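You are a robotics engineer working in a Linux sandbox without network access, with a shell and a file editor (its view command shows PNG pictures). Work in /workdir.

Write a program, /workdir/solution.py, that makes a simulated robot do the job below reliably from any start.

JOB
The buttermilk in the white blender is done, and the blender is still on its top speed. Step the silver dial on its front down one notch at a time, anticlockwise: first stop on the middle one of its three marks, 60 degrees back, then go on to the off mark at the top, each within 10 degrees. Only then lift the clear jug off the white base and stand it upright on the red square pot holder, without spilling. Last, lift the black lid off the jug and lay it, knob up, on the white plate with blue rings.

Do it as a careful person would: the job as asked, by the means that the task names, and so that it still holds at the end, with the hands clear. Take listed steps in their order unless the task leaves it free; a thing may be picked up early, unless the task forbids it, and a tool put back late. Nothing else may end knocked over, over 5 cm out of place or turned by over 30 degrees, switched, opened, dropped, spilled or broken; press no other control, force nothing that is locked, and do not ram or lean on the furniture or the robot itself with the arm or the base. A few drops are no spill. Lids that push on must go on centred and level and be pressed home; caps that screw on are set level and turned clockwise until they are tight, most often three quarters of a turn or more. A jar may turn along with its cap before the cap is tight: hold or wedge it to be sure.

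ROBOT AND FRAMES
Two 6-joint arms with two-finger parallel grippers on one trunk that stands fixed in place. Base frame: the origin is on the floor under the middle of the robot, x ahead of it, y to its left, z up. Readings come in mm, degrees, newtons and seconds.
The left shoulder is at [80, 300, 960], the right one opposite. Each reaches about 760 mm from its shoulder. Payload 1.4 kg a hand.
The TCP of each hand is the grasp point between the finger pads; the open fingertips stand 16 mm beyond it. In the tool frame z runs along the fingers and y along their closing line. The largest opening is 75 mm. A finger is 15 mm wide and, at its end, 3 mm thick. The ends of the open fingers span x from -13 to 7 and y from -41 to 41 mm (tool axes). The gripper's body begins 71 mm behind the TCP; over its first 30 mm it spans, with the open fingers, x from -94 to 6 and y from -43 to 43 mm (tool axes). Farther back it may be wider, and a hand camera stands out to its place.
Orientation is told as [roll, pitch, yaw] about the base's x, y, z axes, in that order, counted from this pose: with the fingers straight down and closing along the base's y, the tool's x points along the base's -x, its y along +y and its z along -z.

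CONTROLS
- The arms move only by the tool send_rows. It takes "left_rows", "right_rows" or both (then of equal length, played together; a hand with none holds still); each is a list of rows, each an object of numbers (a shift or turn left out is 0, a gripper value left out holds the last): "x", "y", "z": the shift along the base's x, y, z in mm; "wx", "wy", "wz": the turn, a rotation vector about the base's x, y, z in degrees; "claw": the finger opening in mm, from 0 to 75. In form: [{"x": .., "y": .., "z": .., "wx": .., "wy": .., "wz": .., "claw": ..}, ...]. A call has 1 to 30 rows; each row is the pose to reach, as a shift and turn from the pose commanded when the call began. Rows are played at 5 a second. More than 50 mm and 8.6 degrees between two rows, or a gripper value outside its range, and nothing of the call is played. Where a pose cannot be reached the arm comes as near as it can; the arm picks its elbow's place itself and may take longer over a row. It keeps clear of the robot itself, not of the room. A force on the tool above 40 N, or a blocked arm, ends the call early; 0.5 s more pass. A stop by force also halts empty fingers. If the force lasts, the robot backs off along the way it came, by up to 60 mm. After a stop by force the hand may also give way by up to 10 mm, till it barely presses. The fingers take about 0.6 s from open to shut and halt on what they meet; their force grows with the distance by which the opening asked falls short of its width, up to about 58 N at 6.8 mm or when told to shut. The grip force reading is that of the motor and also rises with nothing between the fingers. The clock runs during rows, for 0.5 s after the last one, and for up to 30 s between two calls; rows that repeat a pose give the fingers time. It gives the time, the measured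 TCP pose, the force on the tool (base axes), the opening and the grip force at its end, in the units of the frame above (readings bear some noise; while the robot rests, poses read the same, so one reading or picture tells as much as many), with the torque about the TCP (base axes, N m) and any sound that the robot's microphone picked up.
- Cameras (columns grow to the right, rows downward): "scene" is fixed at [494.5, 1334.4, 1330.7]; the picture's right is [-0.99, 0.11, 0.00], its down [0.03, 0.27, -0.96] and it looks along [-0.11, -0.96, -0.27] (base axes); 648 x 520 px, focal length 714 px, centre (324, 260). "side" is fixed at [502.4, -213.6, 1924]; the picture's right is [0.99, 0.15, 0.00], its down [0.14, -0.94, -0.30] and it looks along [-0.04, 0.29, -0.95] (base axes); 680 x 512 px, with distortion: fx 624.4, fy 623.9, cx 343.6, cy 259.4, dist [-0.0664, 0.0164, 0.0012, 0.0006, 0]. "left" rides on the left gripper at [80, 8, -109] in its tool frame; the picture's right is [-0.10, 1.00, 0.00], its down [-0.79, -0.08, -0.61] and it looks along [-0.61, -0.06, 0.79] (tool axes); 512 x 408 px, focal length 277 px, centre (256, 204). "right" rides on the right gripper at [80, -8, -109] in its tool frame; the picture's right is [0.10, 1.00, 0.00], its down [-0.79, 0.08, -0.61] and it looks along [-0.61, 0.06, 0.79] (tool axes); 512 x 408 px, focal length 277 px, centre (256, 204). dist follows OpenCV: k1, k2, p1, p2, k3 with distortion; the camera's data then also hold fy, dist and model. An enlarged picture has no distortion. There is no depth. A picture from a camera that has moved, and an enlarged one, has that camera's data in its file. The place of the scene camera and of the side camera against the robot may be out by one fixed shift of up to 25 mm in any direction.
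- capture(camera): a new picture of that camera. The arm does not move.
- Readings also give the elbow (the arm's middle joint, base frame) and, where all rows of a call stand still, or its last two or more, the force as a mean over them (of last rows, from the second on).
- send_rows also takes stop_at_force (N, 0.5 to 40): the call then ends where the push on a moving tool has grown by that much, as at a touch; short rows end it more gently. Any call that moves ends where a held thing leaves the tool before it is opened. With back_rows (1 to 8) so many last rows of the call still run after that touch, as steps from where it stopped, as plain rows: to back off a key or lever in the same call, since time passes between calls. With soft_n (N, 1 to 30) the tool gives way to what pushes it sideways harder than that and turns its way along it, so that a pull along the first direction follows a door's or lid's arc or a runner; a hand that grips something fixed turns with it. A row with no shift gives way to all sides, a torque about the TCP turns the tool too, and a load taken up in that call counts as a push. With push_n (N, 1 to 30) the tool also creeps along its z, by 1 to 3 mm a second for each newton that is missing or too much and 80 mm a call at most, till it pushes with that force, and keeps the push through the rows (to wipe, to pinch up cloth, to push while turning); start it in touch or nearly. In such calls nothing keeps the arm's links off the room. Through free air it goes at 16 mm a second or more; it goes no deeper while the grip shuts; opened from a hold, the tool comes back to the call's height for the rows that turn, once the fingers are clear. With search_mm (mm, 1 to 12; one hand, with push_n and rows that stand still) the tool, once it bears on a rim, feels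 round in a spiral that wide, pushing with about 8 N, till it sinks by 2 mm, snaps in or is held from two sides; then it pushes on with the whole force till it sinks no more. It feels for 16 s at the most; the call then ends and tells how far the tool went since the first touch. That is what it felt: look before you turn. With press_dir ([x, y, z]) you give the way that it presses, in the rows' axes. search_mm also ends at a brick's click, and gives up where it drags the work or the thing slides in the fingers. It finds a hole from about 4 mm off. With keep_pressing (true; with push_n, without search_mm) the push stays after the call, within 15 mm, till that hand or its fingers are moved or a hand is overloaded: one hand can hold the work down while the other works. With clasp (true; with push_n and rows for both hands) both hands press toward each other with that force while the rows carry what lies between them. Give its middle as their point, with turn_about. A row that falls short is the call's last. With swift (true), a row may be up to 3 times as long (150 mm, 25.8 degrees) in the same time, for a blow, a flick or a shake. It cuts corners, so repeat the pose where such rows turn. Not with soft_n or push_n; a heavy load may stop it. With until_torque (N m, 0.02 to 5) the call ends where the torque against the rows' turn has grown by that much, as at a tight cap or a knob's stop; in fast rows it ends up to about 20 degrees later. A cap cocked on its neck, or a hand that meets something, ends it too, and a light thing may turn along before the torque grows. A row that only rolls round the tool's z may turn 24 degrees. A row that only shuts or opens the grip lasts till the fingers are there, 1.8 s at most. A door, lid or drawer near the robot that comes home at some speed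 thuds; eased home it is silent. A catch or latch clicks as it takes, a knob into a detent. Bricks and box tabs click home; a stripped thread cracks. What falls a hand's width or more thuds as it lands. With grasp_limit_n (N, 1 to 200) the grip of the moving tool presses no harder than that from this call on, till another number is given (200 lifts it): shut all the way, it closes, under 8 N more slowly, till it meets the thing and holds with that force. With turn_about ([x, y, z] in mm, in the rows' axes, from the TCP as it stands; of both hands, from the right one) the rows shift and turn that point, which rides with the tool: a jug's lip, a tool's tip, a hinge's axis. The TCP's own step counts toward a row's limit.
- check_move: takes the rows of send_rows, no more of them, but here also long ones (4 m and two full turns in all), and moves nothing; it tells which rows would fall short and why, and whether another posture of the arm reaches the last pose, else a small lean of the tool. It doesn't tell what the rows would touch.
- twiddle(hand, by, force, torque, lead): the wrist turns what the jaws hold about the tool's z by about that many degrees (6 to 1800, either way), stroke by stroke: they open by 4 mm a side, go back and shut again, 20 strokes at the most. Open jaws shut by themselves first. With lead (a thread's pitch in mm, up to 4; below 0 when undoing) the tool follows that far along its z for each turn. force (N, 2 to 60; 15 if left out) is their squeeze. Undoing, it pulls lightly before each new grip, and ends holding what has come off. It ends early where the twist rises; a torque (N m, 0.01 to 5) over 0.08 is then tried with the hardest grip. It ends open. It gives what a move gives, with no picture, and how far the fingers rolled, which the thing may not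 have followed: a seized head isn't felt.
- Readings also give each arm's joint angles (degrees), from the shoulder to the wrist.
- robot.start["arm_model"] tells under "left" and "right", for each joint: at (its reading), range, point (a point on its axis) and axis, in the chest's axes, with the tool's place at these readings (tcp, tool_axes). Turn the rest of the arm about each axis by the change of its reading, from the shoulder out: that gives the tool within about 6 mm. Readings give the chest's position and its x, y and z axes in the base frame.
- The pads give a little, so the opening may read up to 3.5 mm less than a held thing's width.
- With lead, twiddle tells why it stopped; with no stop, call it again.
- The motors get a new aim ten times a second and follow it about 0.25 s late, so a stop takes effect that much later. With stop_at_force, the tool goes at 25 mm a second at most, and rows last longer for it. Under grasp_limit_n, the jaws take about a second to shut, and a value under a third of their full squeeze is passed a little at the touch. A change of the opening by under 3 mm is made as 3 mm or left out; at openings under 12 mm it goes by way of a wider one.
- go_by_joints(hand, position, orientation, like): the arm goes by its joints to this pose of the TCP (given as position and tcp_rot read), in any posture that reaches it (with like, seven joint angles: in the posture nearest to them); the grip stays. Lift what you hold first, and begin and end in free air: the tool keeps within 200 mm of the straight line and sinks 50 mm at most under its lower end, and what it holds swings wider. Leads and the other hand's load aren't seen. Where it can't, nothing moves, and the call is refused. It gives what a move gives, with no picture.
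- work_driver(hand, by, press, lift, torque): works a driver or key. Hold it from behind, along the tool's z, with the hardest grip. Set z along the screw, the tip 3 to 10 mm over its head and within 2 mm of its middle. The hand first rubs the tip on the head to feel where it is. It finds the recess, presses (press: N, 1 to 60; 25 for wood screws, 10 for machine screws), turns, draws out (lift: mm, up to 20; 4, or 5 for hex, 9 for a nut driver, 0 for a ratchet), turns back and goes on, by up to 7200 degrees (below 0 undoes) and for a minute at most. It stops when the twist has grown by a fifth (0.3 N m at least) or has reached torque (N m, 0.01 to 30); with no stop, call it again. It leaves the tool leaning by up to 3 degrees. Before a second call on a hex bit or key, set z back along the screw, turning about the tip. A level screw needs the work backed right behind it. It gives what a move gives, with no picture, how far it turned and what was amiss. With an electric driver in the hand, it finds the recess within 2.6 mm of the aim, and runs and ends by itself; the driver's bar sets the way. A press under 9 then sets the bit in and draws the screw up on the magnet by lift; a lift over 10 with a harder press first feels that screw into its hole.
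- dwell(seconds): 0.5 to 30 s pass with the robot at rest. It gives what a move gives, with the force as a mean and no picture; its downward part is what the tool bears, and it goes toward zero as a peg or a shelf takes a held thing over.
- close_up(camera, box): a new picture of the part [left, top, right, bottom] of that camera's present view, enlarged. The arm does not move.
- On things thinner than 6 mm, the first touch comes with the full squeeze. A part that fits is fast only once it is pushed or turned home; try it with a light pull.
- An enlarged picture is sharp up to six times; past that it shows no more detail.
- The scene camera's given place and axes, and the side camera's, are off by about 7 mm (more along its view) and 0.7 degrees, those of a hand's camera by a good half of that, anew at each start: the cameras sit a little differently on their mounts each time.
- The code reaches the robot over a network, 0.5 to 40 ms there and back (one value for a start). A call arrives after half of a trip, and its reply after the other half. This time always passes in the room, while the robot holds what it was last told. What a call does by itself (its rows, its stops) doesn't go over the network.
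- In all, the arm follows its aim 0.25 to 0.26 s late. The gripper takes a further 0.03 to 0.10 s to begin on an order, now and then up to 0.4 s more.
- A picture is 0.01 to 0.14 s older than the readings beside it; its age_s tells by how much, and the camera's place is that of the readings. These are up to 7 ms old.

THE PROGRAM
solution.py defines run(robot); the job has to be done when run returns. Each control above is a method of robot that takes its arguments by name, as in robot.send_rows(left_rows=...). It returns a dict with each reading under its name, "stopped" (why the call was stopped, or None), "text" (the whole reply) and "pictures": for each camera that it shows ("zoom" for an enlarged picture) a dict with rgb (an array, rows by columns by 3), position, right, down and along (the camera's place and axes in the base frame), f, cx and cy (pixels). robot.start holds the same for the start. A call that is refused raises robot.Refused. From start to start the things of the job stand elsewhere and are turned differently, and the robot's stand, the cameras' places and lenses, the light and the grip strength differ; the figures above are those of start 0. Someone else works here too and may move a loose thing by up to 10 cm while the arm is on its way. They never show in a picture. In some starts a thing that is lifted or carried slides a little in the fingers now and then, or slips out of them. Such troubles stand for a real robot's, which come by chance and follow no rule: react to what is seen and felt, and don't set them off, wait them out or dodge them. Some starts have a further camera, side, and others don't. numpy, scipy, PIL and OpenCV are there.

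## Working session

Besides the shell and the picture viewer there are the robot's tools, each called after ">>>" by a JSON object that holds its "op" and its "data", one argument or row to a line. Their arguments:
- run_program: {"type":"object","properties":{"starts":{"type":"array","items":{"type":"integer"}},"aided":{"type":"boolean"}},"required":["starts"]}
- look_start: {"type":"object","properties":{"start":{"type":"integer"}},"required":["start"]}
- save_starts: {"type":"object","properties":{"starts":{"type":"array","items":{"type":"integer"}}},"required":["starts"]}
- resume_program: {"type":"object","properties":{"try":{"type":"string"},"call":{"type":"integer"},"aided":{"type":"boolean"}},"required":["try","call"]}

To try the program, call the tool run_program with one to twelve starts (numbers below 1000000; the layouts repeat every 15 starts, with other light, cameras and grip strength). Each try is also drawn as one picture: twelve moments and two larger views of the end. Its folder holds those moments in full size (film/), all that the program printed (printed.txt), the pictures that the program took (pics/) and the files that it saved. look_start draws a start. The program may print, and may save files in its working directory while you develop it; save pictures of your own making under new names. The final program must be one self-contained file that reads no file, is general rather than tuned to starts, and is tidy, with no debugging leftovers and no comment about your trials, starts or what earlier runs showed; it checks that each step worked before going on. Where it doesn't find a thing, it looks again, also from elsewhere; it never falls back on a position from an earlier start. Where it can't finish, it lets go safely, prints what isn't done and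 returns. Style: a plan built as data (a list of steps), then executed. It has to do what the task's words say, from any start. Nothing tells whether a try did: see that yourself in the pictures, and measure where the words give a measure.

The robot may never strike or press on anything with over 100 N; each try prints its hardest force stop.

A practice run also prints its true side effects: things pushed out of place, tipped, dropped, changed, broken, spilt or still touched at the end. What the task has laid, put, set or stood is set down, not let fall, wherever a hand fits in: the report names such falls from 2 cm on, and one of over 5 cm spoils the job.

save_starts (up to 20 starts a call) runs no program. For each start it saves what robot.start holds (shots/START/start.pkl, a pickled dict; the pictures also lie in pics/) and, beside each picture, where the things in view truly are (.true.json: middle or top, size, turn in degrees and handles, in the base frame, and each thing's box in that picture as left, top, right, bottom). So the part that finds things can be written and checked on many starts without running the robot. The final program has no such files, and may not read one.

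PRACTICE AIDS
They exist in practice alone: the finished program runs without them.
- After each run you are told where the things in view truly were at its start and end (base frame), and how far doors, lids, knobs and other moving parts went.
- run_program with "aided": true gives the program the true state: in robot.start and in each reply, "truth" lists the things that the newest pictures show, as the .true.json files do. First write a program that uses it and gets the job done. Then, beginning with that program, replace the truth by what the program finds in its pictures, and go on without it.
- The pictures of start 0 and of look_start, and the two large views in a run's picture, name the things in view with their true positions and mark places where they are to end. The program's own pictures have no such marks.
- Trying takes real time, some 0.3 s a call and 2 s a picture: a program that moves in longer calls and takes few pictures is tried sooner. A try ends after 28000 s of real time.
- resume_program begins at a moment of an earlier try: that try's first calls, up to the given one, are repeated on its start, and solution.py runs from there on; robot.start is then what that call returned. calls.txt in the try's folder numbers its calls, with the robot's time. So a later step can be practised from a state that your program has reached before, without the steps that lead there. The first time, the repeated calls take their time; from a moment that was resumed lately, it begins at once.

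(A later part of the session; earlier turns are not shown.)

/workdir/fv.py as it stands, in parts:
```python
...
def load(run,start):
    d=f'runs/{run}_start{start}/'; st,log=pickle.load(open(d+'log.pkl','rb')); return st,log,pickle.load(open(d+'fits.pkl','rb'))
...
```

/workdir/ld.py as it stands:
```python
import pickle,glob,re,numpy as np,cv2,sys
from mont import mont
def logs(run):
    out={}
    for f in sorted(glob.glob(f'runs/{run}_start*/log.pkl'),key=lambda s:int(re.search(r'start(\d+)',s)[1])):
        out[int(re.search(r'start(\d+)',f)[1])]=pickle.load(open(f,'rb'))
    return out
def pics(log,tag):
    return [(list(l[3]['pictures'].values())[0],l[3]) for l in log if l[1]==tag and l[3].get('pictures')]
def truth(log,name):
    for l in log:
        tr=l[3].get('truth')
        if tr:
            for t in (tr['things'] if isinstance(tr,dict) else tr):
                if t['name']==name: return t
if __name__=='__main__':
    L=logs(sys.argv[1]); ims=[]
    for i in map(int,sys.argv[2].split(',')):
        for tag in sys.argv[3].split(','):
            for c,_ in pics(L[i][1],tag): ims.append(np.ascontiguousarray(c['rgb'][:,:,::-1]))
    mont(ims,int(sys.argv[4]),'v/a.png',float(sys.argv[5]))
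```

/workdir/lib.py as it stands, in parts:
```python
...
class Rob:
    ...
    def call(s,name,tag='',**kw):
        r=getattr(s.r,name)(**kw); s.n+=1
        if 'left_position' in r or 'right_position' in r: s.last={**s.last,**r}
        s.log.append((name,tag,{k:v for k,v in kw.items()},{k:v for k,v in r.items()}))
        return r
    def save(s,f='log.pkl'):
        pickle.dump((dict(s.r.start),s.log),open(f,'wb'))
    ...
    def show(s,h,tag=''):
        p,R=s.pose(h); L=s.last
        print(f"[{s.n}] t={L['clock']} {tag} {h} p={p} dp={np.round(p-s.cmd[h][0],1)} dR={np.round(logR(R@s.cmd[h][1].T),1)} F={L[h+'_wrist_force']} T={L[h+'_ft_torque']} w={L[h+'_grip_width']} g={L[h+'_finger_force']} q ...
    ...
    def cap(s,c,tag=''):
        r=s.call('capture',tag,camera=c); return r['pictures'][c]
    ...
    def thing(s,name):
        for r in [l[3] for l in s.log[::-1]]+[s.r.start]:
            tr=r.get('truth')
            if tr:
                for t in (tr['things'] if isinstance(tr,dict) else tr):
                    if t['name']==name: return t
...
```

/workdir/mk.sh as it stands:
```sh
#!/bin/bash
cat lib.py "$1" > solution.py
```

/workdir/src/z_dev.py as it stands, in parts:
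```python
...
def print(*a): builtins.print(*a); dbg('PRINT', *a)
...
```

```bash
cd /workdir && sed -n '381,$p' src/e_job.py
```

```text
            self.watch.find()
            self.target = self.target + level(self.watch.pose.place - before)
            self.carry_over()
        raise Trouble(f"the {self.carry.cargo.name} does not come to rest on the {self.watch.landmark.name}")

    def leave(self, pose):
        """Note where the hand has left its cargo."""
        if self.carry.cargo is THE_JUG:
            self.jug = pose
        else:
            self.lid = pose
        self.carry = None

    def release(self):
        arm = self.carry.arm
        self.leave(self.carry.let_go())
        arm.back_off()

    def check_placed(self, cargo):
        offset = self.watch.spot(cargo, np.zeros(3), landed=True)
        require(offset is not None and np.linalg.norm(level(offset)) < ON_TARGET,
                f"the {cargo.name} is not squarely on the {self.watch.landmark.name}")
        if cargo is THE_JUG:
            top = self.watch.frame.at(offset + LID_SEAT * UP)
            self.lid = upright(level(top) + UP * (COUNTER + cargo.seat + LID_SEAT))

    # After trouble

    def put_down(self):
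        """Free the hand that carries. What has slipped out is expected at the nearer end of its way."""
        carry = self.carry
        if carry is None:
            return
        seat = Pose(self.target + carry.cargo.seat * UP, carry.aim.turn @ carry.pose.turn)
        gone, to_go = (np.linalg.norm(level(end.place - carry.place)) for end in (carry.pose, seat))
        if not carry.held:
            return self.leave(carry.pose if gone < to_go else seat)
        if gone > ON_TARGET:
            self.carry_over()
            carry.go(seat.place + UP * carry.cargo.heights[-1])
        carry.land()
        self.release()

    def withdraw(self):
        for arm in self.arms.values():
            if arm.gripping:
                arm.release(min(WIDE_OPEN, arm.opening + 20))
            arm.back_off()
        self.blender = None


PLAN = [
    ("raise the hands", [(Job.rest, "left", "right")]),
    ("turn the dial to its middle mark", [(Job.find_blender,), (Job.turn_dial, 60), (Job.check_dial, 60)]),
    ("turn the dial to the off mark", [(Job.find_blender,), (Job.turn_dial, 0), (Job.check_dial, 0)]),
    ("stand the jug on the pot holder", [
        (Job.find_blender,), (Job.watch_over, THE_POT_HOLDER), (Job.relate_to_blender,), (Job.find_jug,),
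        (Job.take_jug,), (Job.lift,), (Job.set_down,), (Job.release,), (Job.check_placed, THE_JUG)]),
    ("lay the lid on the plate", [
        (Job.rest, "right"), (Job.watch_over, THE_PLATE), (Job.find_lid,),
        (Job.take_lid,), (Job.lift,), (Job.set_down,), (Job.release,), (Job.check_placed, THE_LID)]),
    ("take the hands clear", [(Job.rest, "left", "right")]),
]
RECOVERY = [(Job.put_down,), (Job.withdraw,), (Job.rest, "left", "right")]


def attempt(job, steps):
    try:
        for step, *arguments in steps:
            step(job, *arguments)
    except Trouble as trouble:
        print(f"Trouble: {trouble}.")
        return False
    return True


def accomplish(job, steps):
    """Try the steps a few times; after each trouble the hands are freed and drawn away."""
    for _ in range(ATTEMPTS):
        if attempt(job, steps):
            return True
        if not any(attempt(job, RECOVERY) for _ in range(ATTEMPTS)):
            break
    return False


def run(robot):
    job = Job(robot)
    for index, (_, steps) in enumerate(PLAN):
        if not accomplish(job, steps):
            print("Not done: " + "; ".join(goal for goal, _ in PLAN[index:]) + ".")
            return
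    print("Done.")
```

```bash
cd /workdir && cat sh.py fv.py res.py; ls runs | tail -30; ls runs/025_43 2>/dev/null
```

```text
"""python3 sh.py RUN START from to [regex to drop]: compact part of dbg.txt between step names"""
import sys,re
L=open(f'runs/{sys.argv[1]}_start{sys.argv[2]}/dbg.txt').read().split('\n')
def idx(k,start=0):
    n,_,c=k.partition(':'); hits=[i for i,l in enumerate(L) if l.startswith('== '+n) and i>=start]
    return hits[int(c or 0)] if len(hits)>int(c or 0) else len(L)
a=idx(sys.argv[3]); b=idx(sys.argv[4],a+1)
drop=sys.argv[5] if len(sys.argv)>5 else '^$'
for l in L[a:b]:
    if re.search(drop,l): continue
    l=re.sub(r' q=\[.*?\]| F=\[.*?\]|go_by_|send_| \d+\.\ds$|blender |,','',l); l=re.sub(r'(\d)\.0\b',r'\1',l); l=re.sub(r'\s+',' ',l); print(l[:170])
"""python3 fv.py RUN START calls|names cols scale : overlay of logged fits -> v/a.png"""
from dv import *
def load(run,start):
    d=f'runs/{run}_start{start}/'; st,log=pickle.load(open(d+'log.pkl','rb')); return st,log,pickle.load(open(d+'fits.pkl','rb'))
def view_of(st,log,f):
    name,step,kw,r=log[f['call']-1]; h=kw['camera']; pic=list(r['pictures'].values())[0]
    ln=Lens(st['pictures'][h],toolpose(st,h)); ln.error=f['error']; v=View(pic,Pose(*f['tool']),ln,f['opening']); v.rgb=pic['rgb']; v.reply=r; v.pic=pic; v.hand=h; return v
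def true_of(v,name):
    tr=v.reply.get('truth')
    for t in (tr['things'] if isinstance(tr,dict) else tr or []):
        if t['name']==name: return t
def overlay(st,log,fits,call,s=1.25,label=''):
    fs=[f for f in fits if f['call']==call and f['name']!='TIPS']; v=view_of(st,log,fs[0])
    im=draw(v,[(globals()[f['name']],Pose(*f['pose'])) for f in fs],s)
    cv2.putText(im,f"{label} {call} "+' '.join(f"{f['name']} {f['support']:.2f}" for f in fs),(4,16),0,.5,(0,255,0),1); return im
if __name__=='__main__':
    ims=[]
    for start in sys.argv[2].split(','):
        st,log,fits=load(sys.argv[1],start); calls=[]
        for k in sys.argv[3].split(','):
            if k.isdigit(): calls.append(int(k))
            else:
                n,_,i=k.partition(':'); c=sorted({f['call'] for f in fits if f['name']==n}); calls+=c if not i else ([c[int(i)]] if -len(c)<=int(i)<len(c) else [])
        ims+=[overlay(st,log,fits,c,float(sys.argv[5]),start) for c in calls]
    mont(ims,int(sys.argv[4]),'v/a.png',1)
"""python3 res.py RUN: short digest per start"""
import sys,glob,re,os
for d in sorted(glob.glob(f'runs/{sys.argv[1]}_start*'),key=lambda d:int(d.split('start')[1])):
    L=open(d+'/dbg.txt').read().split('\n'); out=[d.split('start')[1]]; step=''; lifts=0; tilts=[]; first=None; ws=[]
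    for l in L:
        if l.startswith('== '): step=l[3:]; lifts+=step.startswith('lift')
        if 'TRUE blender jug' in l:
            m=re.search(r'tilt (\d+) yaw (\S+)',l)
            if step.startswith(('lift','set_down')) and lifts==1:
                tilts.append(int(m[1]))
                if first is None: first=m[2]
        m=re.search(r'^\[(\d+)\].* w=(\S+) g=(\S+).*foot',l)
        if m and step.startswith(('lift','set_down')):
            w=float(m[2])
            if not(14.5<w<18.5 or 48<w<52.5): ws.append((int(m[1]),w))
    low=[(re.search(r'fit (\w+) (\S+)',l).groups()) for l in L if l.startswith('    fit') and float(l.split()[2])<.72]
    print(*out,'yaw at grip',first,'tilts',''.join(f'{t:x}' if t<16 else '!' for t in tilts),'widths',ws,'low',low,[l[6:] for l in L if l.startswith('PRINT')])
021_start22
022_start32
023_start22
023_start24
023_start25
023_start26
023_start27
023_start28
023_start29
023_start30
023_start31
023_start33
024_start25
024_start31
024_start35
024_start36
024_start37
024_start38
025_start39
025_start40
025_start41
025_start42
025_start43
025_start44
025_start45
025_start46
025_start47
025_start48
025_start49
025_start50
```

```bash
cd /workdir && python3 sh.py 025 43 take_jug put_down 'pot holder|dial|dinner' | cut -c1-190 | head -120; ls runs/025_start43
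```

```text
== take_jug
[57] t=73 rows right p=[525.3 -170.6 1081.1] r=[-1.8 -75.2 2.5] w=39.7 g=0.1 to_go [73.4 6. 3. ]
[58] t=73.9 rows right p=[553.2 -165.6 1083.8] r=[-2.7 -79.3 4.2] w=39.7 g=0.1 to_go [45.5 1. 0.3]
[59] t=74.8 rows right p=[575.3 -165.3 1083] r=[-6.2 -82.7 8.9] w=39.7 g=0.1 to_go [23.4 0.7 1.1]
[60] t=75.7 rows right p=[599.4 -164.3 1085.9] r=[-16.9 -86.1 19.8] w=39.7 g=0 to_go [-0.7 -0.3 -1.8]
[61] t=76.5 rows right p=[599.3 -164.5 1086.8] r=[-16.2 -86.4 19.2] w=39.7 g=0.1 to_go [-0.6 -0.1 -2.7]
[62] t=77.2 rows right p=[599.1 -164.4 1085.5] r=[-16.1 -86 19.4] w=39.7 g=0.1 to_go [-0.4 -0.2 -1.4]
[63] t=77.9 rows right p=[599 -164.8 1085.4] r=[-16.2 -86 19.1] w=39.7 g=0 to_go [-0.3 0.2 -1.3]
 reached miss [ 0.3 -0.2 1.3] lag [ 1.4 -0.2 -4.6]
[64] t=77.9 capture right
 TRUE jug [670 -85 1053] tilt 0 yaw -90 z [950 1155] [[670 -168 1077]]
 TRUE lid [670 -60 1162] tilt 0 yaw -90 z [1143 1182] [[670 -60 1176]]
 fit HANDLE_BEND 1.00 at [669.8 -61. 965. ] moved [-0.7 0.1 -2.3] rot [-1. -1.1 -1.9]
[65] t=79 rows right p=[608.5 -164.2 1079.1] r=[-16.2 -85.4 19] w=39.7 g=0 to_go [24.5 -1.5 3.2]
[66] t=79.8 rows right p=[621.5 -166.2 1087.7] r=[-15.3 -86.2 18.4] w=39.7 g=0.1 to_go [11.5 0.5 -5.4]
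[67] t=80.6 rows right p=[632.5 -166.3 1080.3] r=[-15.1 -85.7 18] w=39.7 g=0 to_go [0.5 0.6 2. ]
[68] t=81.3 rows right p=[633.6 -165.7 1083.9] r=[-15.1 -85.9 18] w=39.7 g=0.1 to_go [-0.6 -0. -1.6]
[69] t=82 rows right p=[634 -165.4 1084.5] r=[-20.8 -85.9 24.1] w=39.7 g=0.1 to_go [-1. -0.3 -2.2]
[70] t=82.7 rows right p=[633.6 -165.3 1083.8] r=[-16.9 -85.9 20.2] w=39.7 g=0.2 to_go [-0.6 -0.4 -1.5]
 reached miss [0.6 0.4 1.5] lag [ 1.7 -0.4 -6.9]
[71] t=82.7 capture right
 TRUE jug [670 -85 1053] tilt 0 yaw -90 z [950 1155] [[670 -168 1077]]
 TRUE lid [670 -60 1162] tilt 0 yaw -90 z [1143 1182] [[670 -60 1176]]
 fit HANDLE_BEND 1.00 at [670.1 -60.4 963.6] moved [ 0.3 0.6 -1.4] rot [-1. -1.1 -1.9]
[72] t=84 rows right p=[639.3 -167.2 1075.9] r=[-16.4 -85.3 19.5] w=39.7 g=0.1 to_go [29. 0.9 5.7]
[73] t=84.7 rows right p=[647.7 -165.3 1086.8] r=[-17.5 -86.6 20.6] w=39.7 g=0.1 to_go [20.6 -1. -5.2]
[74] t=85.4 rows right p=[653.8 -166.3 1082.6] r=[-16 -85.9 19.1] w=39.7 g=0.1 to_go [14.5 0. -1. ]
[75] t=86.2 rows right p=[662 -164.5 1082] r=[-16.1 -86 19.1] w=39.7 g=0 to_go [ 6.3 -1.8 -0.4]
[76] t=86.9 rows right p=[668 -166.4 1082.4] r=[-15.9 -86.1 18.9] w=39.7 g=0 to_go [ 0.3 0.1 -0.8]
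 reached miss [-0.3 -0.1 0.8] lag [ 3. -0.2 -4.2]
[77] t=88 rows right p=[668.1 -165.3 1082.1] r=[-15.2 -85.6 18.7] w=16.8 g=50.6
== lift
[78] t=88 capture right
 TRUE jug [670 -85 1053] tilt 0 yaw -90 z [950 1155] [[670 -168 1077]]
 TRUE lid [670 -60 1162] tilt 0 yaw -90 z [1143 1182] [[670 -60 1176]]
 in hand 0.60 handle at [ 2.6 0.8 -1.1] turned [ 1.3 -0.4 1.5]
[79] t=89.1 joints right p=[668.1 -165.6 1085.7] r=[-11.7 -86.2 15.3] w=16.8 g=49.4 foot=[671. -59.8 968. ]
 aim [670.1 -60.4 963.6] lag [0.9 0.6 4.4]
[80] t=89.9 joints right p=[669.1 -168.1 1086.7] r=[13.8 -86.8 -10.2] w=16.8 g=49.5 foot=[673.1 -59.2 972. ]
 aim [670.1 -60.4 963.6] lag [3. 1.2 8.4]
[81] t=90.6 joints right p=[668.8 -168 1089.4] r=[4.8 -85.1 -1.2] w=16.8 g=49.9 foot=[669.3 -60. 973.7]
 aim [670.1 -60.4 987. ] lag [ -0.9 0.4 -13.2]
[82] t=91.4 joints right p=[671.4 -167.7 1113.1] r=[7.2 -85.7 -3.6] w=16.8 g=50.1 foot=[673.1 -59.4 997.8]
 aim [ 670.1 -60.4 1010.3] lag [ 3. 1. -12.5]
[83] t=92.2 joints right p=[672.2 -162 1159.5] r=[75.7 -86 -71.3] w=40.3 g=1.9 foot=[ 678.5 -46.7 1051.3]
[84] t=93.7 dwell 
 aim [ 670.1 -60.4 1033.6] lag [4.9 7.3 8.4]
[85] t=94.6 joints right p=[659.4 -155.7 1155.2] r=[51 -85.9 -45.5] w=17.8 g=50.2 foot=[ 660.5 -41.9 1045.3]
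 aim [ 650.8 -44.7 1033.8] lag [ 9.7 2.8 11.5]
[86] t=95.4 joints right p=[644.8 -139.5 1156.3] r=[52.7 -85.9 -44.6] w=17.6 g=50.4 foot=[ 640.9 -25.6 1046.5]
 aim [ 631.6 -29. 1034. ] lag [ 9.3 3.5 12.5]
[87] t=96.2 joints right p=[630.2 -124 1157.2] r=[52 -85.8 -41.6] w=17.6 g=49.6 foot=[ 621.5 -10.3 1047.5]
 aim [ 612.3 -13.3 1034.2] lag [ 9.2 3.1 13.3]
[88] t=96.2 capture right
 TRUE jug [661 -74 1071] tilt 35 yaw -128 z [920 1222] [[629 -131 1128]]
 TRUE lid [740 -49 1147] tilt 35 yaw -128 z [1073 1222] [[747 -48 1159]]
 in hand 0.52 handle at [ 28.9 -3.8 -10.5] turned [ 8.3 8.7 -10.5]
[89] t=97.2 joints right p=[616 -106.7 1157.2] r=[51.3 -85.8 -37.9] w=17.6 g=49.7 foot=[ 601.3 6.4 1047.4]
 aim [ 593. 2.3 1034.4] lag [ 8.3 4. 13.1]
[90] t=98 joints right p=[601.4 -87.9 1151.6] r=[37.4 -85 -20.8] w=17.6 g=50 foot=[ 578. 23. 1041.1]
 aim [ 573.7 18. 1034.6] lag [4.3 4.9 6.6]
[91] t=98.7 joints right p=[587.7 -69.1 1131.9] r=[24.1 -83.2 -4.8] w=17.6 g=50.9 foot=[ 555.1 38.6 1020.6]
 aim [ 554.5 33.7 1034.7] lag [ 0.6 4.9 -14.1]
[92] t=99.5 joints right p=[572.7 -52.6 1141.2] r=[30.2 -83.9 -8.3] w=17.8 g=49.9 foot=[ 536.7 54.7 1030.6]
 aim [ 535.2 49.4 1034.9] lag [ 1.6 5.3 -4.3]
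[93] t=100.2 joints right p=[558.3 -34.1 1140.9] r=[34.3 -83.8 -9.7] w=17.6 g=50.6 foot=[ 517.3 72.3 1031.2]
 aim [ 515.9 65.1 1035.1] lag [ 1.4 7.2 -4. ]
[94] t=101 joints right p=[543 -16.5 1143] r=[37.8 -83.6 -10.1] w=17.6 g=49.8 foot=[ 496.1 88.3 1034.1]
 aim [ 496.6 80.8 1035.3] lag [-0.6 7.5 -1.2]
[95] t=101.7 joints right p=[527.8 3 1142.6] r=[39.1 -83.5 -8.6] w=17.6 g=50.5 foot=[ 475.7 105.7 1034.1]
 aim [ 477.4 96.5 1035.5] lag [-1.7 9.2 -1.4]
[96] t=102.5 joints right p=[513.2 20.4 1141.9] r=[37.8 -83.4 -4.9] w=17.6 g=50.2 foot=[ 456.6 120.6 1033.2]
 aim [ 458.1 112.2 1035.7] lag [-1.5 8.4 -2.4]
[97] t=102.5 capture right
 TRUE jug [513 48 1039] tilt 55 yaw -115 z [887 1191] [[508 9 1116]]
 TRUE lid [600 108 1080] tilt 55 yaw -115 z [991 1170] [[609 113 1088]]
 in hand 0.35 handle at [ 32.8 4.2 -20.3] turned [ 3.5 -1.2 -6.4]
== set_down
[98] t=102.5 close_up left
 TRUE jug [513 48 1039] tilt 55 yaw -115 z [887 1191] [[508 9 1116]]
 TRUE lid [600 108 1080] tilt 55 yaw -115 z [991 1170] [[609 113 1088]]
 fit POT_HOLDER 0.99 at [466.3 110.5 796.7] moved [0.4 0.9 0. ] rot [ 1.1 0.5 -1.2]
[99] t=103.9 joints right p=[511.6 19.4 1122.4] r=[37.2 -83.2 -4.2] w=17.6 g=49.9 foot=[ 454.4 119.4 1013.9]
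 aim [ 458.1 112.2 1014.3] lag [-3.7 7.2 -0.5]
[100] t=104.7 joints right p=[509.5 18.9 1107.8] r=[41.4 -83.8 -8.3] w=17.6 g=50.1 foot=[453.4 119.6 999.3]
 aim [458.1 112.2 992.9] lag [-4.7 7.4 6.4]
[101] t=105.5 joints right p=[508.8 17.5 1093.7] r=[46.9 -84.3 -13.8] w=17.6 g=50.1 foot=[453.9 119.1 985.5]
 aim [458.1 112.2 971.6] lag [-4.2 6.9 13.9]
[102] t=106.2 joints right p=[508.6 17.7 1069.5] r=[44.7 -84.1 -11.5] w=17.6 g=50.3 foot=[453. 118.8 961.2]
 aim [458.1 112.2 950.2] lag [-5. 6.7 11. ]
[103] t=107 joints right p=[508.7 18.2 1050.1] r=[47.2 -84.4 -14] w=17.6 g=50.4 foot=[453.8 119.7 941.8]
 aim [458.1 112.2 928.8] lag [-4.3 7.5 12.9]
[104] t=108 dwell 
[105] t=108 close_up left
 TRUE jug [510 47 949] tilt 53 yaw -115 z [796 1101] [[503 6 1025]]
 TRUE lid [595 106 993] tilt 53 yaw -115 z [904 1081] [[605 112 1001]]
 fit COLLAR 0.34 at [430. 160.7 908.9] moved [-32.9 45.2 -19.9] rot [ 4.8 -0.3 -0. ]
 fit POT_HOLDER 0.98 at [466.1 110.7 796.7] moved [-0.2 0.1 0. ] rot [ 1.1 0.5 -1.3]
[106] t=109.4 joints right p=[509.5 18.8 1027.7] r=[47.7 -84.4 -14.5] w=17.6 g=49.7 foot=[454.6 120.4 919.4]
 aim [458.1 112.2 906.9] lag [-3.4 8.2 12.6]
[107] t=110.1 joints right p=[511.9 21 1026] r=[84.9 -85.6 -51.5] w=17.6 g=50.1 foot=[462. 126.4 919. ]
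 aim [458.1 112.2 884.9] lag [ 3.9 14.2 34.1]
[108] t=110.9 joints right p=[514.7 24.1 1024.2] r=[124.4 -84 -90.8] w=17.4 g=50 foot=[469.9 134.1 919.7]
 aim [458.1 112.2 863. ] lag [11.8 22. 56.7]
[109] t=110.9 capture right
 TRUE jug [514 50 924] tilt 56 yaw -114 z [773 1076] [[510 12 1002]]
 TRUE lid [601 111 964] tilt 56 yaw -114 z [875 1054] [[610 116 972]]
 in hand 0.43 handle at [-3.2 4. 8.5] turned [-1. 8.2 -1.3]
[110] t=112.2 dwell 
[111] t=112.2 close_up left
 TRUE jug [514 50 924] tilt 56 yaw -114 z [773 1076] [[510 12 1002]]
 TRUE lid [601 110 964] tilt 56 yaw -114 z [874 1054] [[610 116 971]]
 fit COLLAR 0.35 at [463.1 112.4 864.4] moved [-15.5 -18.1 -42.4] rot [ 0. -1.6 -0. ]
 fit POT_HOLDER 0.93 at [466.7 110.2 796.7] moved [ 0.6 -0.4 -0. ] rot [ 1.1 0.5 -1.7]
[112] t=113.4 joints right p=[514.6 24 1024] r=[124.2 -84 -90.6] w=17.4 g=49.7 foot=[469.8 134. 919.5]
 aim [458.1 112.2 863. ] lag [11.7 21.9 56.5]
[113] t=114.4 dwell 
[114] t=114.4 close_up left
 TRUE jug [514 50 924] tilt 56 yaw -114 z [772 1075] [[510 12 1002]]
 TRUE lid [601 110 963] tilt 56 yaw -114 z [874 1053] [[610 116 971]]
calls.txt
dbg.txt
film
film.png
fits.pkl
log.pkl
pics
printed.txt
solution.pyTraceback (most recent call last):
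  File "/workdir/sh.py", line 11, in <module>
    l=re.sub(r' q=\[.*?\]| F=\[.*?\]|go_by_|send_| \d+\.\ds$|blender |,','',l); l=re.sub(r'(\d)\.0\b',r'\1',l); l=re.sub(r'\s+',' ',l); print(l[:170])
                                                                                                                                        ~~~~~^^^^^^^^^
BrokenPipeError: [Errno 32] Broken pipe
```

```bash
cd /workdir && python3 sh.py 025 41 lift set_down 'pot holder|dial|dinner|aim|TRUE lid' | cut -c1-190 | head -40; python3 - <<'P'
import pickle
for s,cs in ((43,(82,83,84,85)),(41,(75,76,77))):
    st,log=pickle.load(open(f'runs/025_start{s}/log.pkl','rb'))
    for c in cs:
        n,step,kw,r=log[c-1]
        print(s,c,n); print(r['text'][:900].split('right')[0][:100]); print({k:r[k] for k in r if k.startswith('right') and k not in('right_elbow',)})
P
grep -h "TRUE blender jug" runs/023_start23/dbg.txt | tail -22 | uniq | cut -c1-120
```

```text
== lift
[71] t=85.8 capture right
 TRUE jug [670 -86 1053] tilt 0 yaw -90 z [950 1155] [[670 -169 1077]]
 TRUE lid [670 -61 1162] tilt 0 yaw -90 z [1143 1182] [[670 -61 1176]]
 in hand 0.57 handle at [ 1. 0. -0.2] turned [ 0.6 -0.6 1.6]
[72] t=87.1 joints right p=[671.6 -169.5 1079.7] r=[-2.9 -86.4 8.5] w=16.8 g=56.5 foot=[669.1 -62.8 962.5]
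[73] t=87.8 joints right p=[672.4 -171 1082.1] r=[10.8 -86.7 -5] w=16.8 g=55.7 foot=[670.2 -62.6 966.5]
[74] t=88.6 joints right p=[672.3 -171.8 1084] r=[8.6 -85.2 -3.1] w=16.8 g=56.2 foot=[667.6 -63.5 968.4]
[75] t=89.4 joints right p=[674.8 -171.6 1104.1] r=[8.8 -85.2 -3.2] w=16.8 g=56.2 foot=[669.9 -63.3 988.5]
[76] t=90.2 joints right p=[677.1 -166.2 1153.5] r=[77.6 -85.9 -71.1] w=37.1 g=4.4 foot=[ 677.6 -50.8 1044.9]
[77] t=91.7 dwell 
[78] t=92.7 joints right p=[660.8 -158.8 1136.3] r=[23.2 -84.7 -16.5] w=17.5 g=56.1 foot=[ 653.3 -47.9 1023.3]
[79] t=93.5 joints right p=[644.8 -142.6 1136.5] r=[22.3 -84.7 -13.8] w=17.5 g=56.3 foot=[ 633.8 -32.2 1023.3]
[80] t=94.2 joints right p=[629.4 -125.4 1136.7] r=[20.6 -84.6 -10.1] w=17.5 g=55.7 foot=[ 614.3 -15.7 1023.3]
[81] t=94.2 capture right
 TRUE jug [641 -55 1068] tilt 28 yaw -111 z [926 1209] [[624 -128 1111]]
 TRUE lid [703 -24 1157] tilt 28 yaw -111 z [1093 1221] [[710 -23 1169]]
 in hand 0.51 handle at [22.8 -1.6 -5.4] turned [ 4.2 2.1 -4.5]
[82] t=95.5 joints right p=[614.7 -109.7 1136.6] r=[19.1 -84.4 -6.7] w=17.5 g=55.7 foot=[ 595.5 -0.8 1023.1]
[83] t=96.2 joints right p=[598.9 -93.5 1132.9] r=[16.7 -83.8 -1.9] w=17.5 g=55.5 foot=[ 574. 14.1 1019.2]
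[84] t=97 joints right p=[582.1 -76.4 1133.5] r=[15.7 -83.7 0.8] w=17.5 g=55.7 foot=[ 553.8 30.2 1019.7]
[85] t=97.7 joints right p=[567.4 -61.6 1134.1] r=[15 -83.7 3.2] w=17.5 g=55.5 foot=[ 535.9 43.9 1020.1]
[86] t=98.5 joints right p=[552 -44 1137] r=[15.8 -83.9 4.3] w=17.5 g=56.1 foot=[ 517.4 60.6 1023.1]
[87] t=99.2 joints right p=[536 -28.8 1136.5] r=[14.9 -83.8 7] w=17.5 g=55.6 foot=[ 498. 74.5 1022.4]
[88] t=100 joints right p=[520.3 -10 1137.8] r=[15 -84 8.7] w=17.5 g=55.8 foot=[ 479.4 92.1 1023.7]
[89] t=100.7 joints right p=[504.7 4.9 1139.4] r=[15.4 -84.2 10.2] w=17.5 g=55.5 foot=[ 460.9 105.7 1025.3]
[90] t=100.7 capture right
 TRUE jug [496 75 1070] tilt 28 yaw -96 z [927 1212] [[498 0 1114]]
 TRUE lid [548 122 1158] tilt 28 yaw -96 z [1093 1223] [[554 125 1170]]
 in hand 0.56 handle at [17.4 -0.2 10.1] turned [ 0.6 11.7 -7.3]
43 82 go_by_joints
clock: 91.4
left_position: [314.8, 268.8, 1036.6]
left_tcp_rot: [0.3, -39.7, -47.1]
left_wrist_force
{'right_position': [671.4, -167.7, 1113.1], 'right_tcp_rot': [7.2, -85.7, -3.6], 'right_wrist_force': [-1.9, -0.7, -14.3], 'right_ft_torque': [-0.89, -0.3, -0.03], 'right_grip_width': 16.8, 'right_finger_force': 50.1, 'right_joint angles': [15.2, 27.1, 0.0, 81.2, -13.9, 101.5, 1.4]}
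43 83 go_by_joints
clock: 92.2
left_position: [314.8, 268.7, 1036.6]
left_tcp_rot: [0.3, -39.7, -47.1]
left_wrist_force
{'right_position': [672.2, -162.0, 1159.5], 'right_tcp_rot': [75.7, -86.0, -71.3], 'right_wrist_force': [-1.5, -0.8, -8.8], 'right_ft_torque': [-0.29, 0.67, 0.25], 'right_grip_width': 40.3, 'right_finger_force': 1.9, 'right_joint angles': [15.3, 26.5, 0.0, 74.6, -10.1, 100.8, 4.1]}
43 84 dwell
clock: 93.7
left_position: [314.8, 268.7, 1036.6]
left_tcp_rot: [0.3, -39.7, -47.1]
left_wrist_force
{'right_position': [670.9, -166.6, 1152.2], 'right_tcp_rot': [46.3, -85.7, -42.7], 'right_wrist_force': [3.9, 1.7, -6.8], 'right_mean force': [3.46, 1.12, -7.66], 'right_ft_torque': [-0.57, 0.25, -0.04], 'right_grip_width': 17.4, 'right_finger_force': 49.9, 'right_joint angles': [15.1, 26.5, 0.0, 74.5, -8.0, 101.3, 3.7]}
43 85 go_by_joints
clock: 94.6
left_position: [314.8, 268.7, 1036.6]
left_tcp_rot: [0.3, -39.7, -47.1]
left_wrist_force
{'right_position': [659.4, -155.7, 1155.2], 'right_tcp_rot': [51.0, -85.9, -45.5], 'right_wrist_force': [12.8, 3.3, -3.4], 'right_ft_torque': [-0.53, 0.32, -0.05], 'right_grip_width': 17.8, 'right_finger_force': 50.2, 'right_joint angles': [16.1, 24.2, 0.0, 77.5, -9.0, 100.6, 3.7]}
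41 75 go_by_joints
clock: 89.4
left_position: [311.7, 266.9, 1039.7]
left_tcp_rot: [0.4, -41.0, -49.1]
left_wrist_force
{'right_position': [674.8, -171.6, 1104.1], 'right_tcp_rot': [8.8, -85.2, -3.2], 'right_wrist_force': [-2.0, -0.8, -13.3], 'right_ft_torque': [-0.97, -0.27, -0.03], 'right_grip_width': 16.8, 'right_finger_force': 56.2, 'right_joint angles': [13.9, 27.6, 0.0, 82.1, -14.9, 98.3, 1.4]}
41 76 go_by_joints
clock: 90.2
left_position: [311.7, 267.0, 1039.7]
left_tcp_rot: [0.4, -41.0, -49.1]
left_wrist_force
{'right_position': [677.1, -166.2, 1153.5], 'right_tcp_rot': [77.6, -85.9, -71.1], 'right_wrist_force': [-2.0, -0.2, -9.5], 'right_ft_torque': [-0.18, -0.51, -0.24], 'right_grip_width': 37.1, 'right_finger_force': 4.4, 'right_joint angles': [13.9, 27.1, 0.0, 75.3, -11.5, 97.4, 4.1]}
41 77 dwell
clock: 91.7
left_position: [311.7, 266.9, 1039.7]
left_tcp_rot: [0.4, -41.0, -49.1]
left_wrist_force
{'right_position': [674.4, -171.2, 1140.4], 'right_tcp_rot': [29.0, -85.4, -23.4], 'right_wrist_force': [5.0, 0.7, -7.5], 'right_mean force': [5.91, 1.41, -7.96], 'right_ft_torque': [-0.78, 0.05, 0.0], 'right_grip_width': 17.5, 'right_finger_force': 56.0, 'right_joint angles': [13.8, 27.1, 0.0, 75.3, -8.3, 98.1, 2.8]}grep: runs/023_start23/dbg.txt: No such file or directory
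```

```bash
cd /workdir && cat dv.py lib.py mk.sh | head -120; python3 - <<'P'
import pickle,cv2,numpy as np
ims=[]
for s,cs in ((43,(78,88,97)),(41,(71,81,90))):
    st,log=pickle.load(open(f'runs/025_start{s}/log.pkl','rb'))
    ims.append(np.hstack([log[c-1][3]['pictures']['right']['rgb'][::-1,::-1] for c in cs]))
cv2.imwrite('v/a.png',np.vstack(ims)[...,::-1])
P
```

```text
import glob
for _f in sorted(glob.glob('src/[a-e]*.py')): exec(open(_f).read())
from ld import *
def toolpose(r,h): return Pose(np.array(r[h+'_position'],float),tool_turn(*r[h+'_tcp_rot']))
def views(st,log,tag,lens=None,mask=True):
    out=[]; last=dict(st)
    for name,t,kw,r in log:
        if 'left_position' in r or 'right_position' in r: last.update(r)
        if t==tag and r.get('pictures'):
            h=kw['camera']; pic=list(r['pictures'].values())[0]
            ln=lens[h] if lens else Lens(st['pictures'][h],toolpose(st,h))
            v=View(pic,toolpose(last,h),ln,last[h+'_grip_width'] if mask else None); v.rgb=pic['rgb']; v.reply=r; v.hand=h; v.pic=pic; out.append(v)
    return out
def draw(v,items,s=1.5,gamma=.75,mask=False):
    im=cv2.resize((255*(v.rgb[:,:,::-1]/255.)**gamma).astype(np.uint8),None,fx=s,fy=s,interpolation=cv2.INTER_CUBIC)
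    for shape,pose in items:
        e=outline(v,shape,pose,4); P=pose.at(e.points); sh=v.shows(P)
        for p,k in zip(v.project(P),sh): cv2.circle(im,tuple(np.int32(np.clip(p,-999,3000)*s*16-8)),16,(0,255,255) if k else (255,0,255),-1,cv2.LINE_AA,4)
    if mask:
        cs,_=cv2.findContours(v.hidden.astype(np.uint8),cv2.RETR_LIST,cv2.CHAIN_APPROX_SIMPLE); cv2.polylines(im,[np.int32(c*s) for c in cs],True,(0,255,0),1)
    return im
def lenses(st,log):
    out={}
    for h in ('left','right'):
        tool=toolpose(st,h); ln=Lens(st['pictures'][h],tool); pic=dict(st['pictures'][h]); ims=[pic['rgb']]; last=dict(st)
        for name,t,kw,r in log:
            if 'left_position' in r: last.update(r)
            if name=='capture' and kw['camera']==h and last[h+'_grip_width']>74.5 and len(ims)<5: ims.append(r['pictures'][h]['rgb'])
        pic['rgb']=np.max(ims,0); w=View(pic,tool,ln,None); sh=fingertips(75)
        b=locate(w,sh,[tool],(10,10,10),(0,0,0),2); ln.error=-tool.own(b.pose.place); out[h]=ln
    return out
import numpy as np, cv2, pickle, time
from scipy.spatial.transform import Rotation as Rot
from scipy.optimize import least_squares
R0=np.diag([-1.,1.,-1.])
def rv(v): return Rot.from_rotvec(np.radians(np.asarray(v,float))).as_matrix()
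def logR(R): return np.degrees(Rot.from_matrix(R).as_rotvec())
def rpy(a): return Rot.from_euler('xyz',a,degrees=True).as_matrix()@R0
def to_rpy(R): return Rot.from_matrix(R@R0.T).as_euler('xyz',degrees=True)
def unit(v):
    v=np.asarray(v,float); return v/np.linalg.norm(v)
class Kin:
    def __init__(s,m,chest=(0,0,960)):
        s.at=np.array(m['at']); s.rng=np.array(m['range']); s.pt=np.array(m['point'])+chest; s.ax=np.array(m['axis'])
        s.tcp=np.array(m['tcp'])+chest
        U,_,V=np.linalg.svd(np.array(m['tool_axes']).T); s.R=U@V
        s.idx=[i for i in range(7) if np.linalg.norm(s.ax[i])>.5]
    def fk(s,q,full=False):
        R=np.eye(3); t=np.zeros(3); pts=[]; axs=[]
        for i in s.idx:
            pts.append(R@s.pt[i]+t); axs.append(R@s.ax[i])
            Ri=rv(unit(s.ax[i])*(q[i]-s.at[i]))
            t=t+R@(s.pt[i]-Ri@s.pt[i]); R=R@Ri
        if full: return R@s.tcp+t,R@s.R,np.array(pts),np.array(axs)
        return R@s.tcp+t,R@s.R
    def ik(s,p,R,q0=None):
        q=np.array(s.at if q0 is None else q0,float)
        for _ in range(60):
            pp,RR,pts,axs=s.fk(q,True)
            e=np.r_[p-pp,logR(R@RR.T)*3]
            if np.abs(e).max()<.02: break
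            J=np.vstack([np.radians(np.cross(axs,pp-pts)).T,axs.T*3])
            dq=np.linalg.solve(J.T@J+.05*np.eye(6),J.T@e)
            dq*=min(1,20/np.abs(dq).max())
            q[s.idx]+=dq; q=np.clip(q,s.rng[:,0],s.rng[:,1])
        return q,np.linalg.norm(e[:3]),np.linalg.norm(e[3:])/3
class Rob:
    def __init__(s,robot):
        s.r=robot; s.last=robot.start; s.log=[]
        s.cmd={h:s.pose(h) for h in('left','right')}
        s.n=0
    def pose(s,h): return np.array(s.last[h+'_position'],float),rpy(s.last[h+'_tcp_rot'])
    def call(s,name,tag='',**kw):
        r=getattr(s.r,name)(**kw); s.n+=1
        if 'left_position' in r or 'right_position' in r: s.last={**s.last,**r}
        s.log.append((name,tag,{k:v for k,v in kw.items()},{k:v for k,v in r.items()}))
        return r
    def save(s,f='log.pkl'):
        pickle.dump((dict(s.r.start),s.log),open(f,'wb'))
    def path(s,h,poses,claw=None,step=30,dstep=7,hold=0,tag='',**kw):
        p,R=s.cmd[h]; seq=[]
        for p1,R1 in poses:
            p1=np.array(p1,float); w=logR(R1@R.T)
            n=max(1,int(np.ceil(max(np.linalg.norm(p1-p)/step,np.linalg.norm(w)/dstep))))
            seq+=[(p+(p1-p)*k/n,rv(w*k/n)@R) for k in range(1,n+1)]
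            p,R=p1,R1
        seq+=[seq[-1]]*hold
        while seq:
            part,seq=seq[:30],seq[30:]
            p0,Rc=s.cmd[h]; rows=[]
            for p,R in part:
                row=dict(zip(('x','y','z','wx','wy','wz'),map(float,np.r_[p-p0,logR(R@Rc.T)])))
                if claw is not None: row['claw']=float(claw)
                rows.append(row)
            r=s.call('send_rows',tag,**{h+'_rows':rows},**kw)
            s.cmd[h]=part[-1]
            if r['stopped']:
                print('STOPPED',r['stopped']); s.cmd[h]=s.pose(h); break
        s.show(h,tag)
        return r
    def show(s,h,tag=''):
        p,R=s.pose(h); L=s.last
        print(f"[{s.n}] t={L['clock']} {tag} {h} p={p} dp={np.round(p-s.cmd[h][0],1)} dR={np.round(logR(R@s.cmd[h][1].T),1)} F={L[h+'_wrist_force']} T={L[h+'_ft_torque']} w={L[h+'_grip_width']} g={L[h+'_finger_force']} q={L[h+'_joint angles']}", *[l for l in L['text'].split('\n') if 'sound' in l.lower() or 'hear' in l.lower()])
    def go(s,h,p,R,**kw): return s.path(h,[(p,R)],**kw)
    def grip(s,h,claw,**kw): return s.path(h,[s.cmd[h]],claw=claw,**kw)
    def cap(s,c,tag=''):
        r=s.call('capture',tag,camera=c); return r['pictures'][c]
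    def zoom(s,c,box,tag=''):
        r=s.call('close_up',tag,camera=c,box=[int(b) for b in box]); return r['pictures']['zoom']
    def thing(s,name):
        for r in [l[3] for l in s.log[::-1]]+[s.r.start]:
            tr=r.get('truth')
            if tr:
                for t in (tr['things'] if isinstance(tr,dict) else tr):
                    if t['name']==name: return t
def proj(c,P):
    d=np.asarray(P,float)-c['position']; z=d@c['along']
    x=d@c['right']/z; y=d@c['down']/z
    if 'dist' in c and c['dist'] is not None:
        k1,k2,p1,p2,k3=c['dist']; r2=x*x+y*y; k=1+k1*r2+k2*r2**2+k3*r2**3
```

View /workdir/v/a.png

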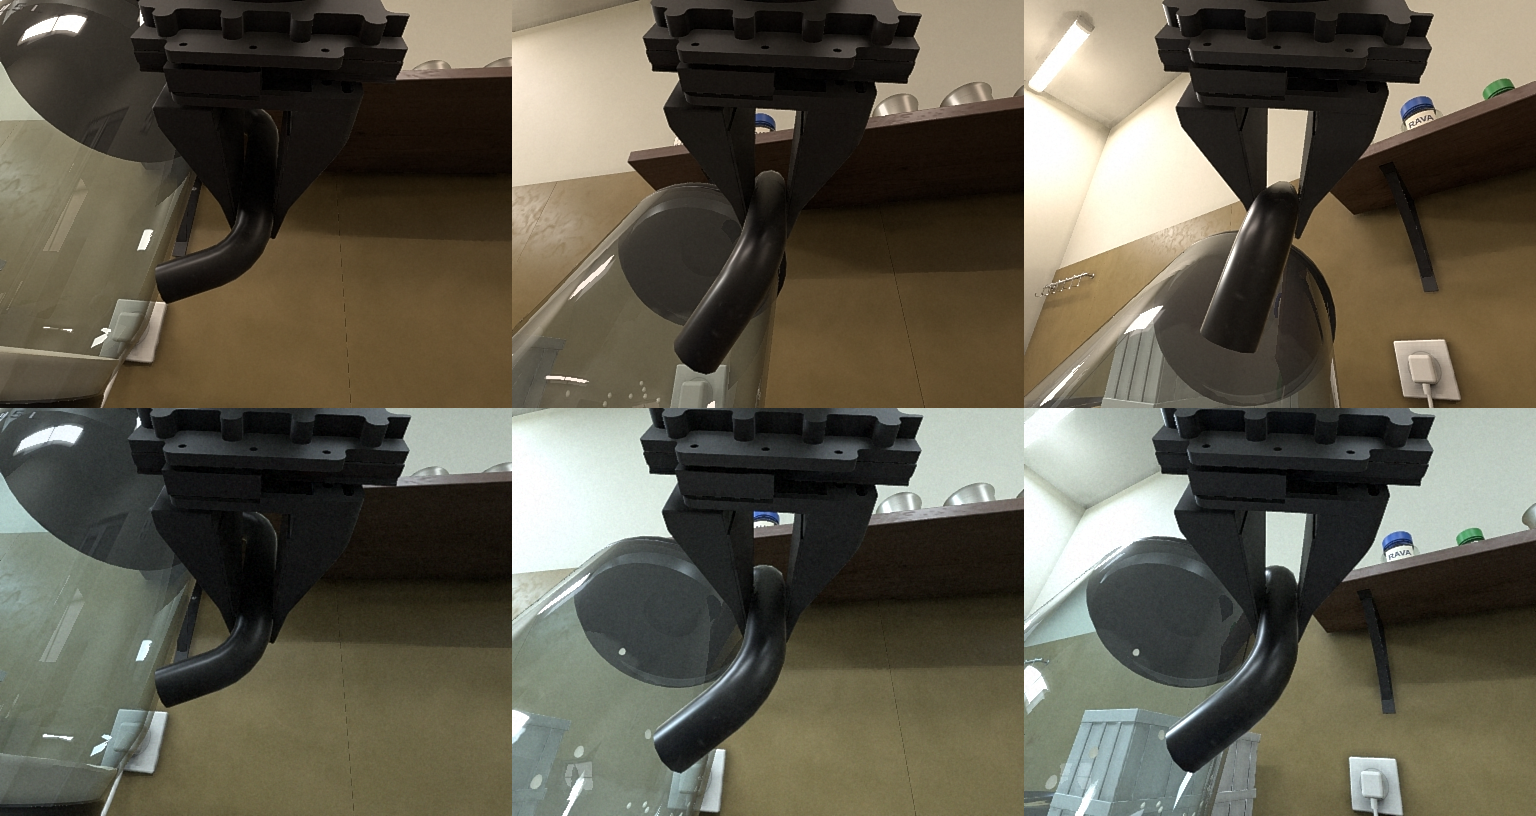

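```bash
cd /workdir && cat mk.sh; sed -n '120,$p' lib.py | head -40; cat > exp.py <<'P'
def run(robot):
    r=Rob(robot)
    for c in ('right','scene'):
        r.cap(c)
    for n in ('blender jug','blender lid'):
        print(r.thing(n))
    r.call('dwell',seconds=1); r.cap('right'); print(r.thing('blender jug')); r.show('right')
    r.save()
P
./mk.sh exp.py; sed -n 80,86p runs/025_start43/calls.txt | cut -c1-150; ls -d runs/0*start23
```

```text
#!/bin/bash
cat lib.py "$1" > solution.py
    b.show(h,tag); return r
80 89.9 s go_by_joints
81 90.6 s go_by_joints
82 91.4 s go_by_joints
83 92.2 s go_by_joints
84 93.7 s dwell
85 94.6 s go_by_joints
86 95.4 s go_by_joints
runs/019_start23
```

>>> {"op": "resume_program", "data": {
  "try": "025_start43",
  "call": 83,
  "aided": true
}}

```text
start 43: the program ran to its end; ended at 94 s after 4 calls; force stops 0; side effects: mixer jug is still touched; picture: runs/026_start43/film.png
truly, at the start (base frame, mm): mixer grinder speed dial middle [577.0, -60.0, 885.0], turned to 120.0 degrees (shut 0.0, open 120.0); blender jug middle [670.0, -85.0, 1053.0], turned -90.0 degrees; pot holder middle [480.0, 100.0, 806.0], turned -90.0 degrees; blender lid middle [670.0, -60.0, 1162.0], turned -90.0 degrees; dinner plate middle [318.0, 343.0, 812.0], turned 96.0 degrees; tongs middle [515.0, 425.0, 815.0], turned -87.0 degrees; chilli middle [450.0, -100.0, 810.0], turned -80.0 degrees; chilli middle [485.0, -100.0, 810.0], turned -88.0 degrees; chilli middle [520.0, -100.0, 810.0], turned -96.0 degrees; cinnamon jar middle [685.0, 305.0, 923.0], turned 180.0 degrees; oil spoon middle [565.0, 500.0, 807.0], turned 82.0 degrees; top right drawers drawer middle [441.0, 50.0, 688.0], slid to 0.0 (shut 0.0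, open 475.0); dish cloth middle [303.0, -3.0, 801.0], its own corners [[224.0, 82.0, 801.0], [219.0, -77.0, 801.0], [378.0, -84.0, 801.0], [383.0, 75.0, 801.0]], 100% lying open; paprika jar middle [690.0, 305.0, 1045.0], turned 180.0 degrees; oil jar middle [722.0, 437.0, 874.0], turned -72.0 degrees; lid middle [722.0, 437.0, 940.0], turned -72.0 degrees
truly, at the end (base frame, mm): mixer grinder speed dial middle [577.0, -60.0, 885.0], turned to 0.5 degrees (shut 0.0, open 120.0); blender jug middle [701.0, -110.0, 1070.0], turned -127.0 degrees; pot holder middle [480.0, 100.0, 806.0], turned -90.0 degrees; blender lid middle [781.0, -92.0, 1147.0], turned -128.0 degrees; dinner plate middle [318.0, 343.0, 812.0], turned 96.0 degrees; mixer grinder drive middle [670.0, -60.0, 946.0], turned to 128724.7 degrees (shut 0.0, open 180.0); mixer grinder middle [670.0, -60.0, 875.0], turned -90.0 degrees; cumin jar middle [885.0, -180.0, 1399.0], turned -90.0 degrees; tongs middle [515.0, 425.0, 815.0], turned -87.0 degrees; dish cloth middle [303.0, -3.0, 801.0], its own corners [[224.0, 82.0, 801.0], [219.0, -77.0, 801.0], [378.0, -84.0, 801.0], [383.0, 75.0, 801.0]], 100% lying open; chilli middle [520.0, -100.0, 810.0], turned -96.0 degrees; rava jar middle [885.0, -60.0, 1414.0], turned -90.0 degrees; steel tumbler middle [885.0, -300.0, 1408.0], turned -90.0 degrees; mixer grinder cord middle [878.0, 18.0, 872.0]; chilli middle [485.0, -100.0, 810.0], turned -88.0 degrees; paprika jar middle [690.0, 305.0, 1045.0], turned 180.0 degrees
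truly, parts that move: mixer grinder speed dial turns from 0 (shut) to 120 (open) degrees: 120 at the start, 0.5 to 120 on the way, 0.5 at the end; top right drawers drawer slides from 0 (shut) to 475 (open) mm: 0 at the start, 0 to 0 on the way, 0 at the end; kitchen scale tare button slides from 0 (shut) to 2 (open) mm: -0 at the start, -0 to -0 on the way, -0 at the end; second right drawers drawer slides from 0 (shut) to 475 (open) mm: 0 at the start, 0 to 0 on the way, 0 at the end; mixer grinder drive turns from 0 (shut) to 180 (open) degrees: 128725 at the start, 128725 to 128725 on the way, 128725 at the end
```

```bash
cd /workdir && cat runs/026_start43/printed.txt | cut -c1-420; ls runs/026_start43/pics runs/026_start43/film | head -40
```

```text
runs/026_start43/film:
00_0s.png
01_10s.png
02_15s.png
03_26s.png
04_37s.png
05_43s.png
06_54s.png
07_64s.png
08_76s.png
09_87s.png
10_92s.png
11_94s.png

runs/026_start43/pics:
101_right.json
101_right.png
102_scene.json
102_scene.png
104_right.json
104_right.png
```

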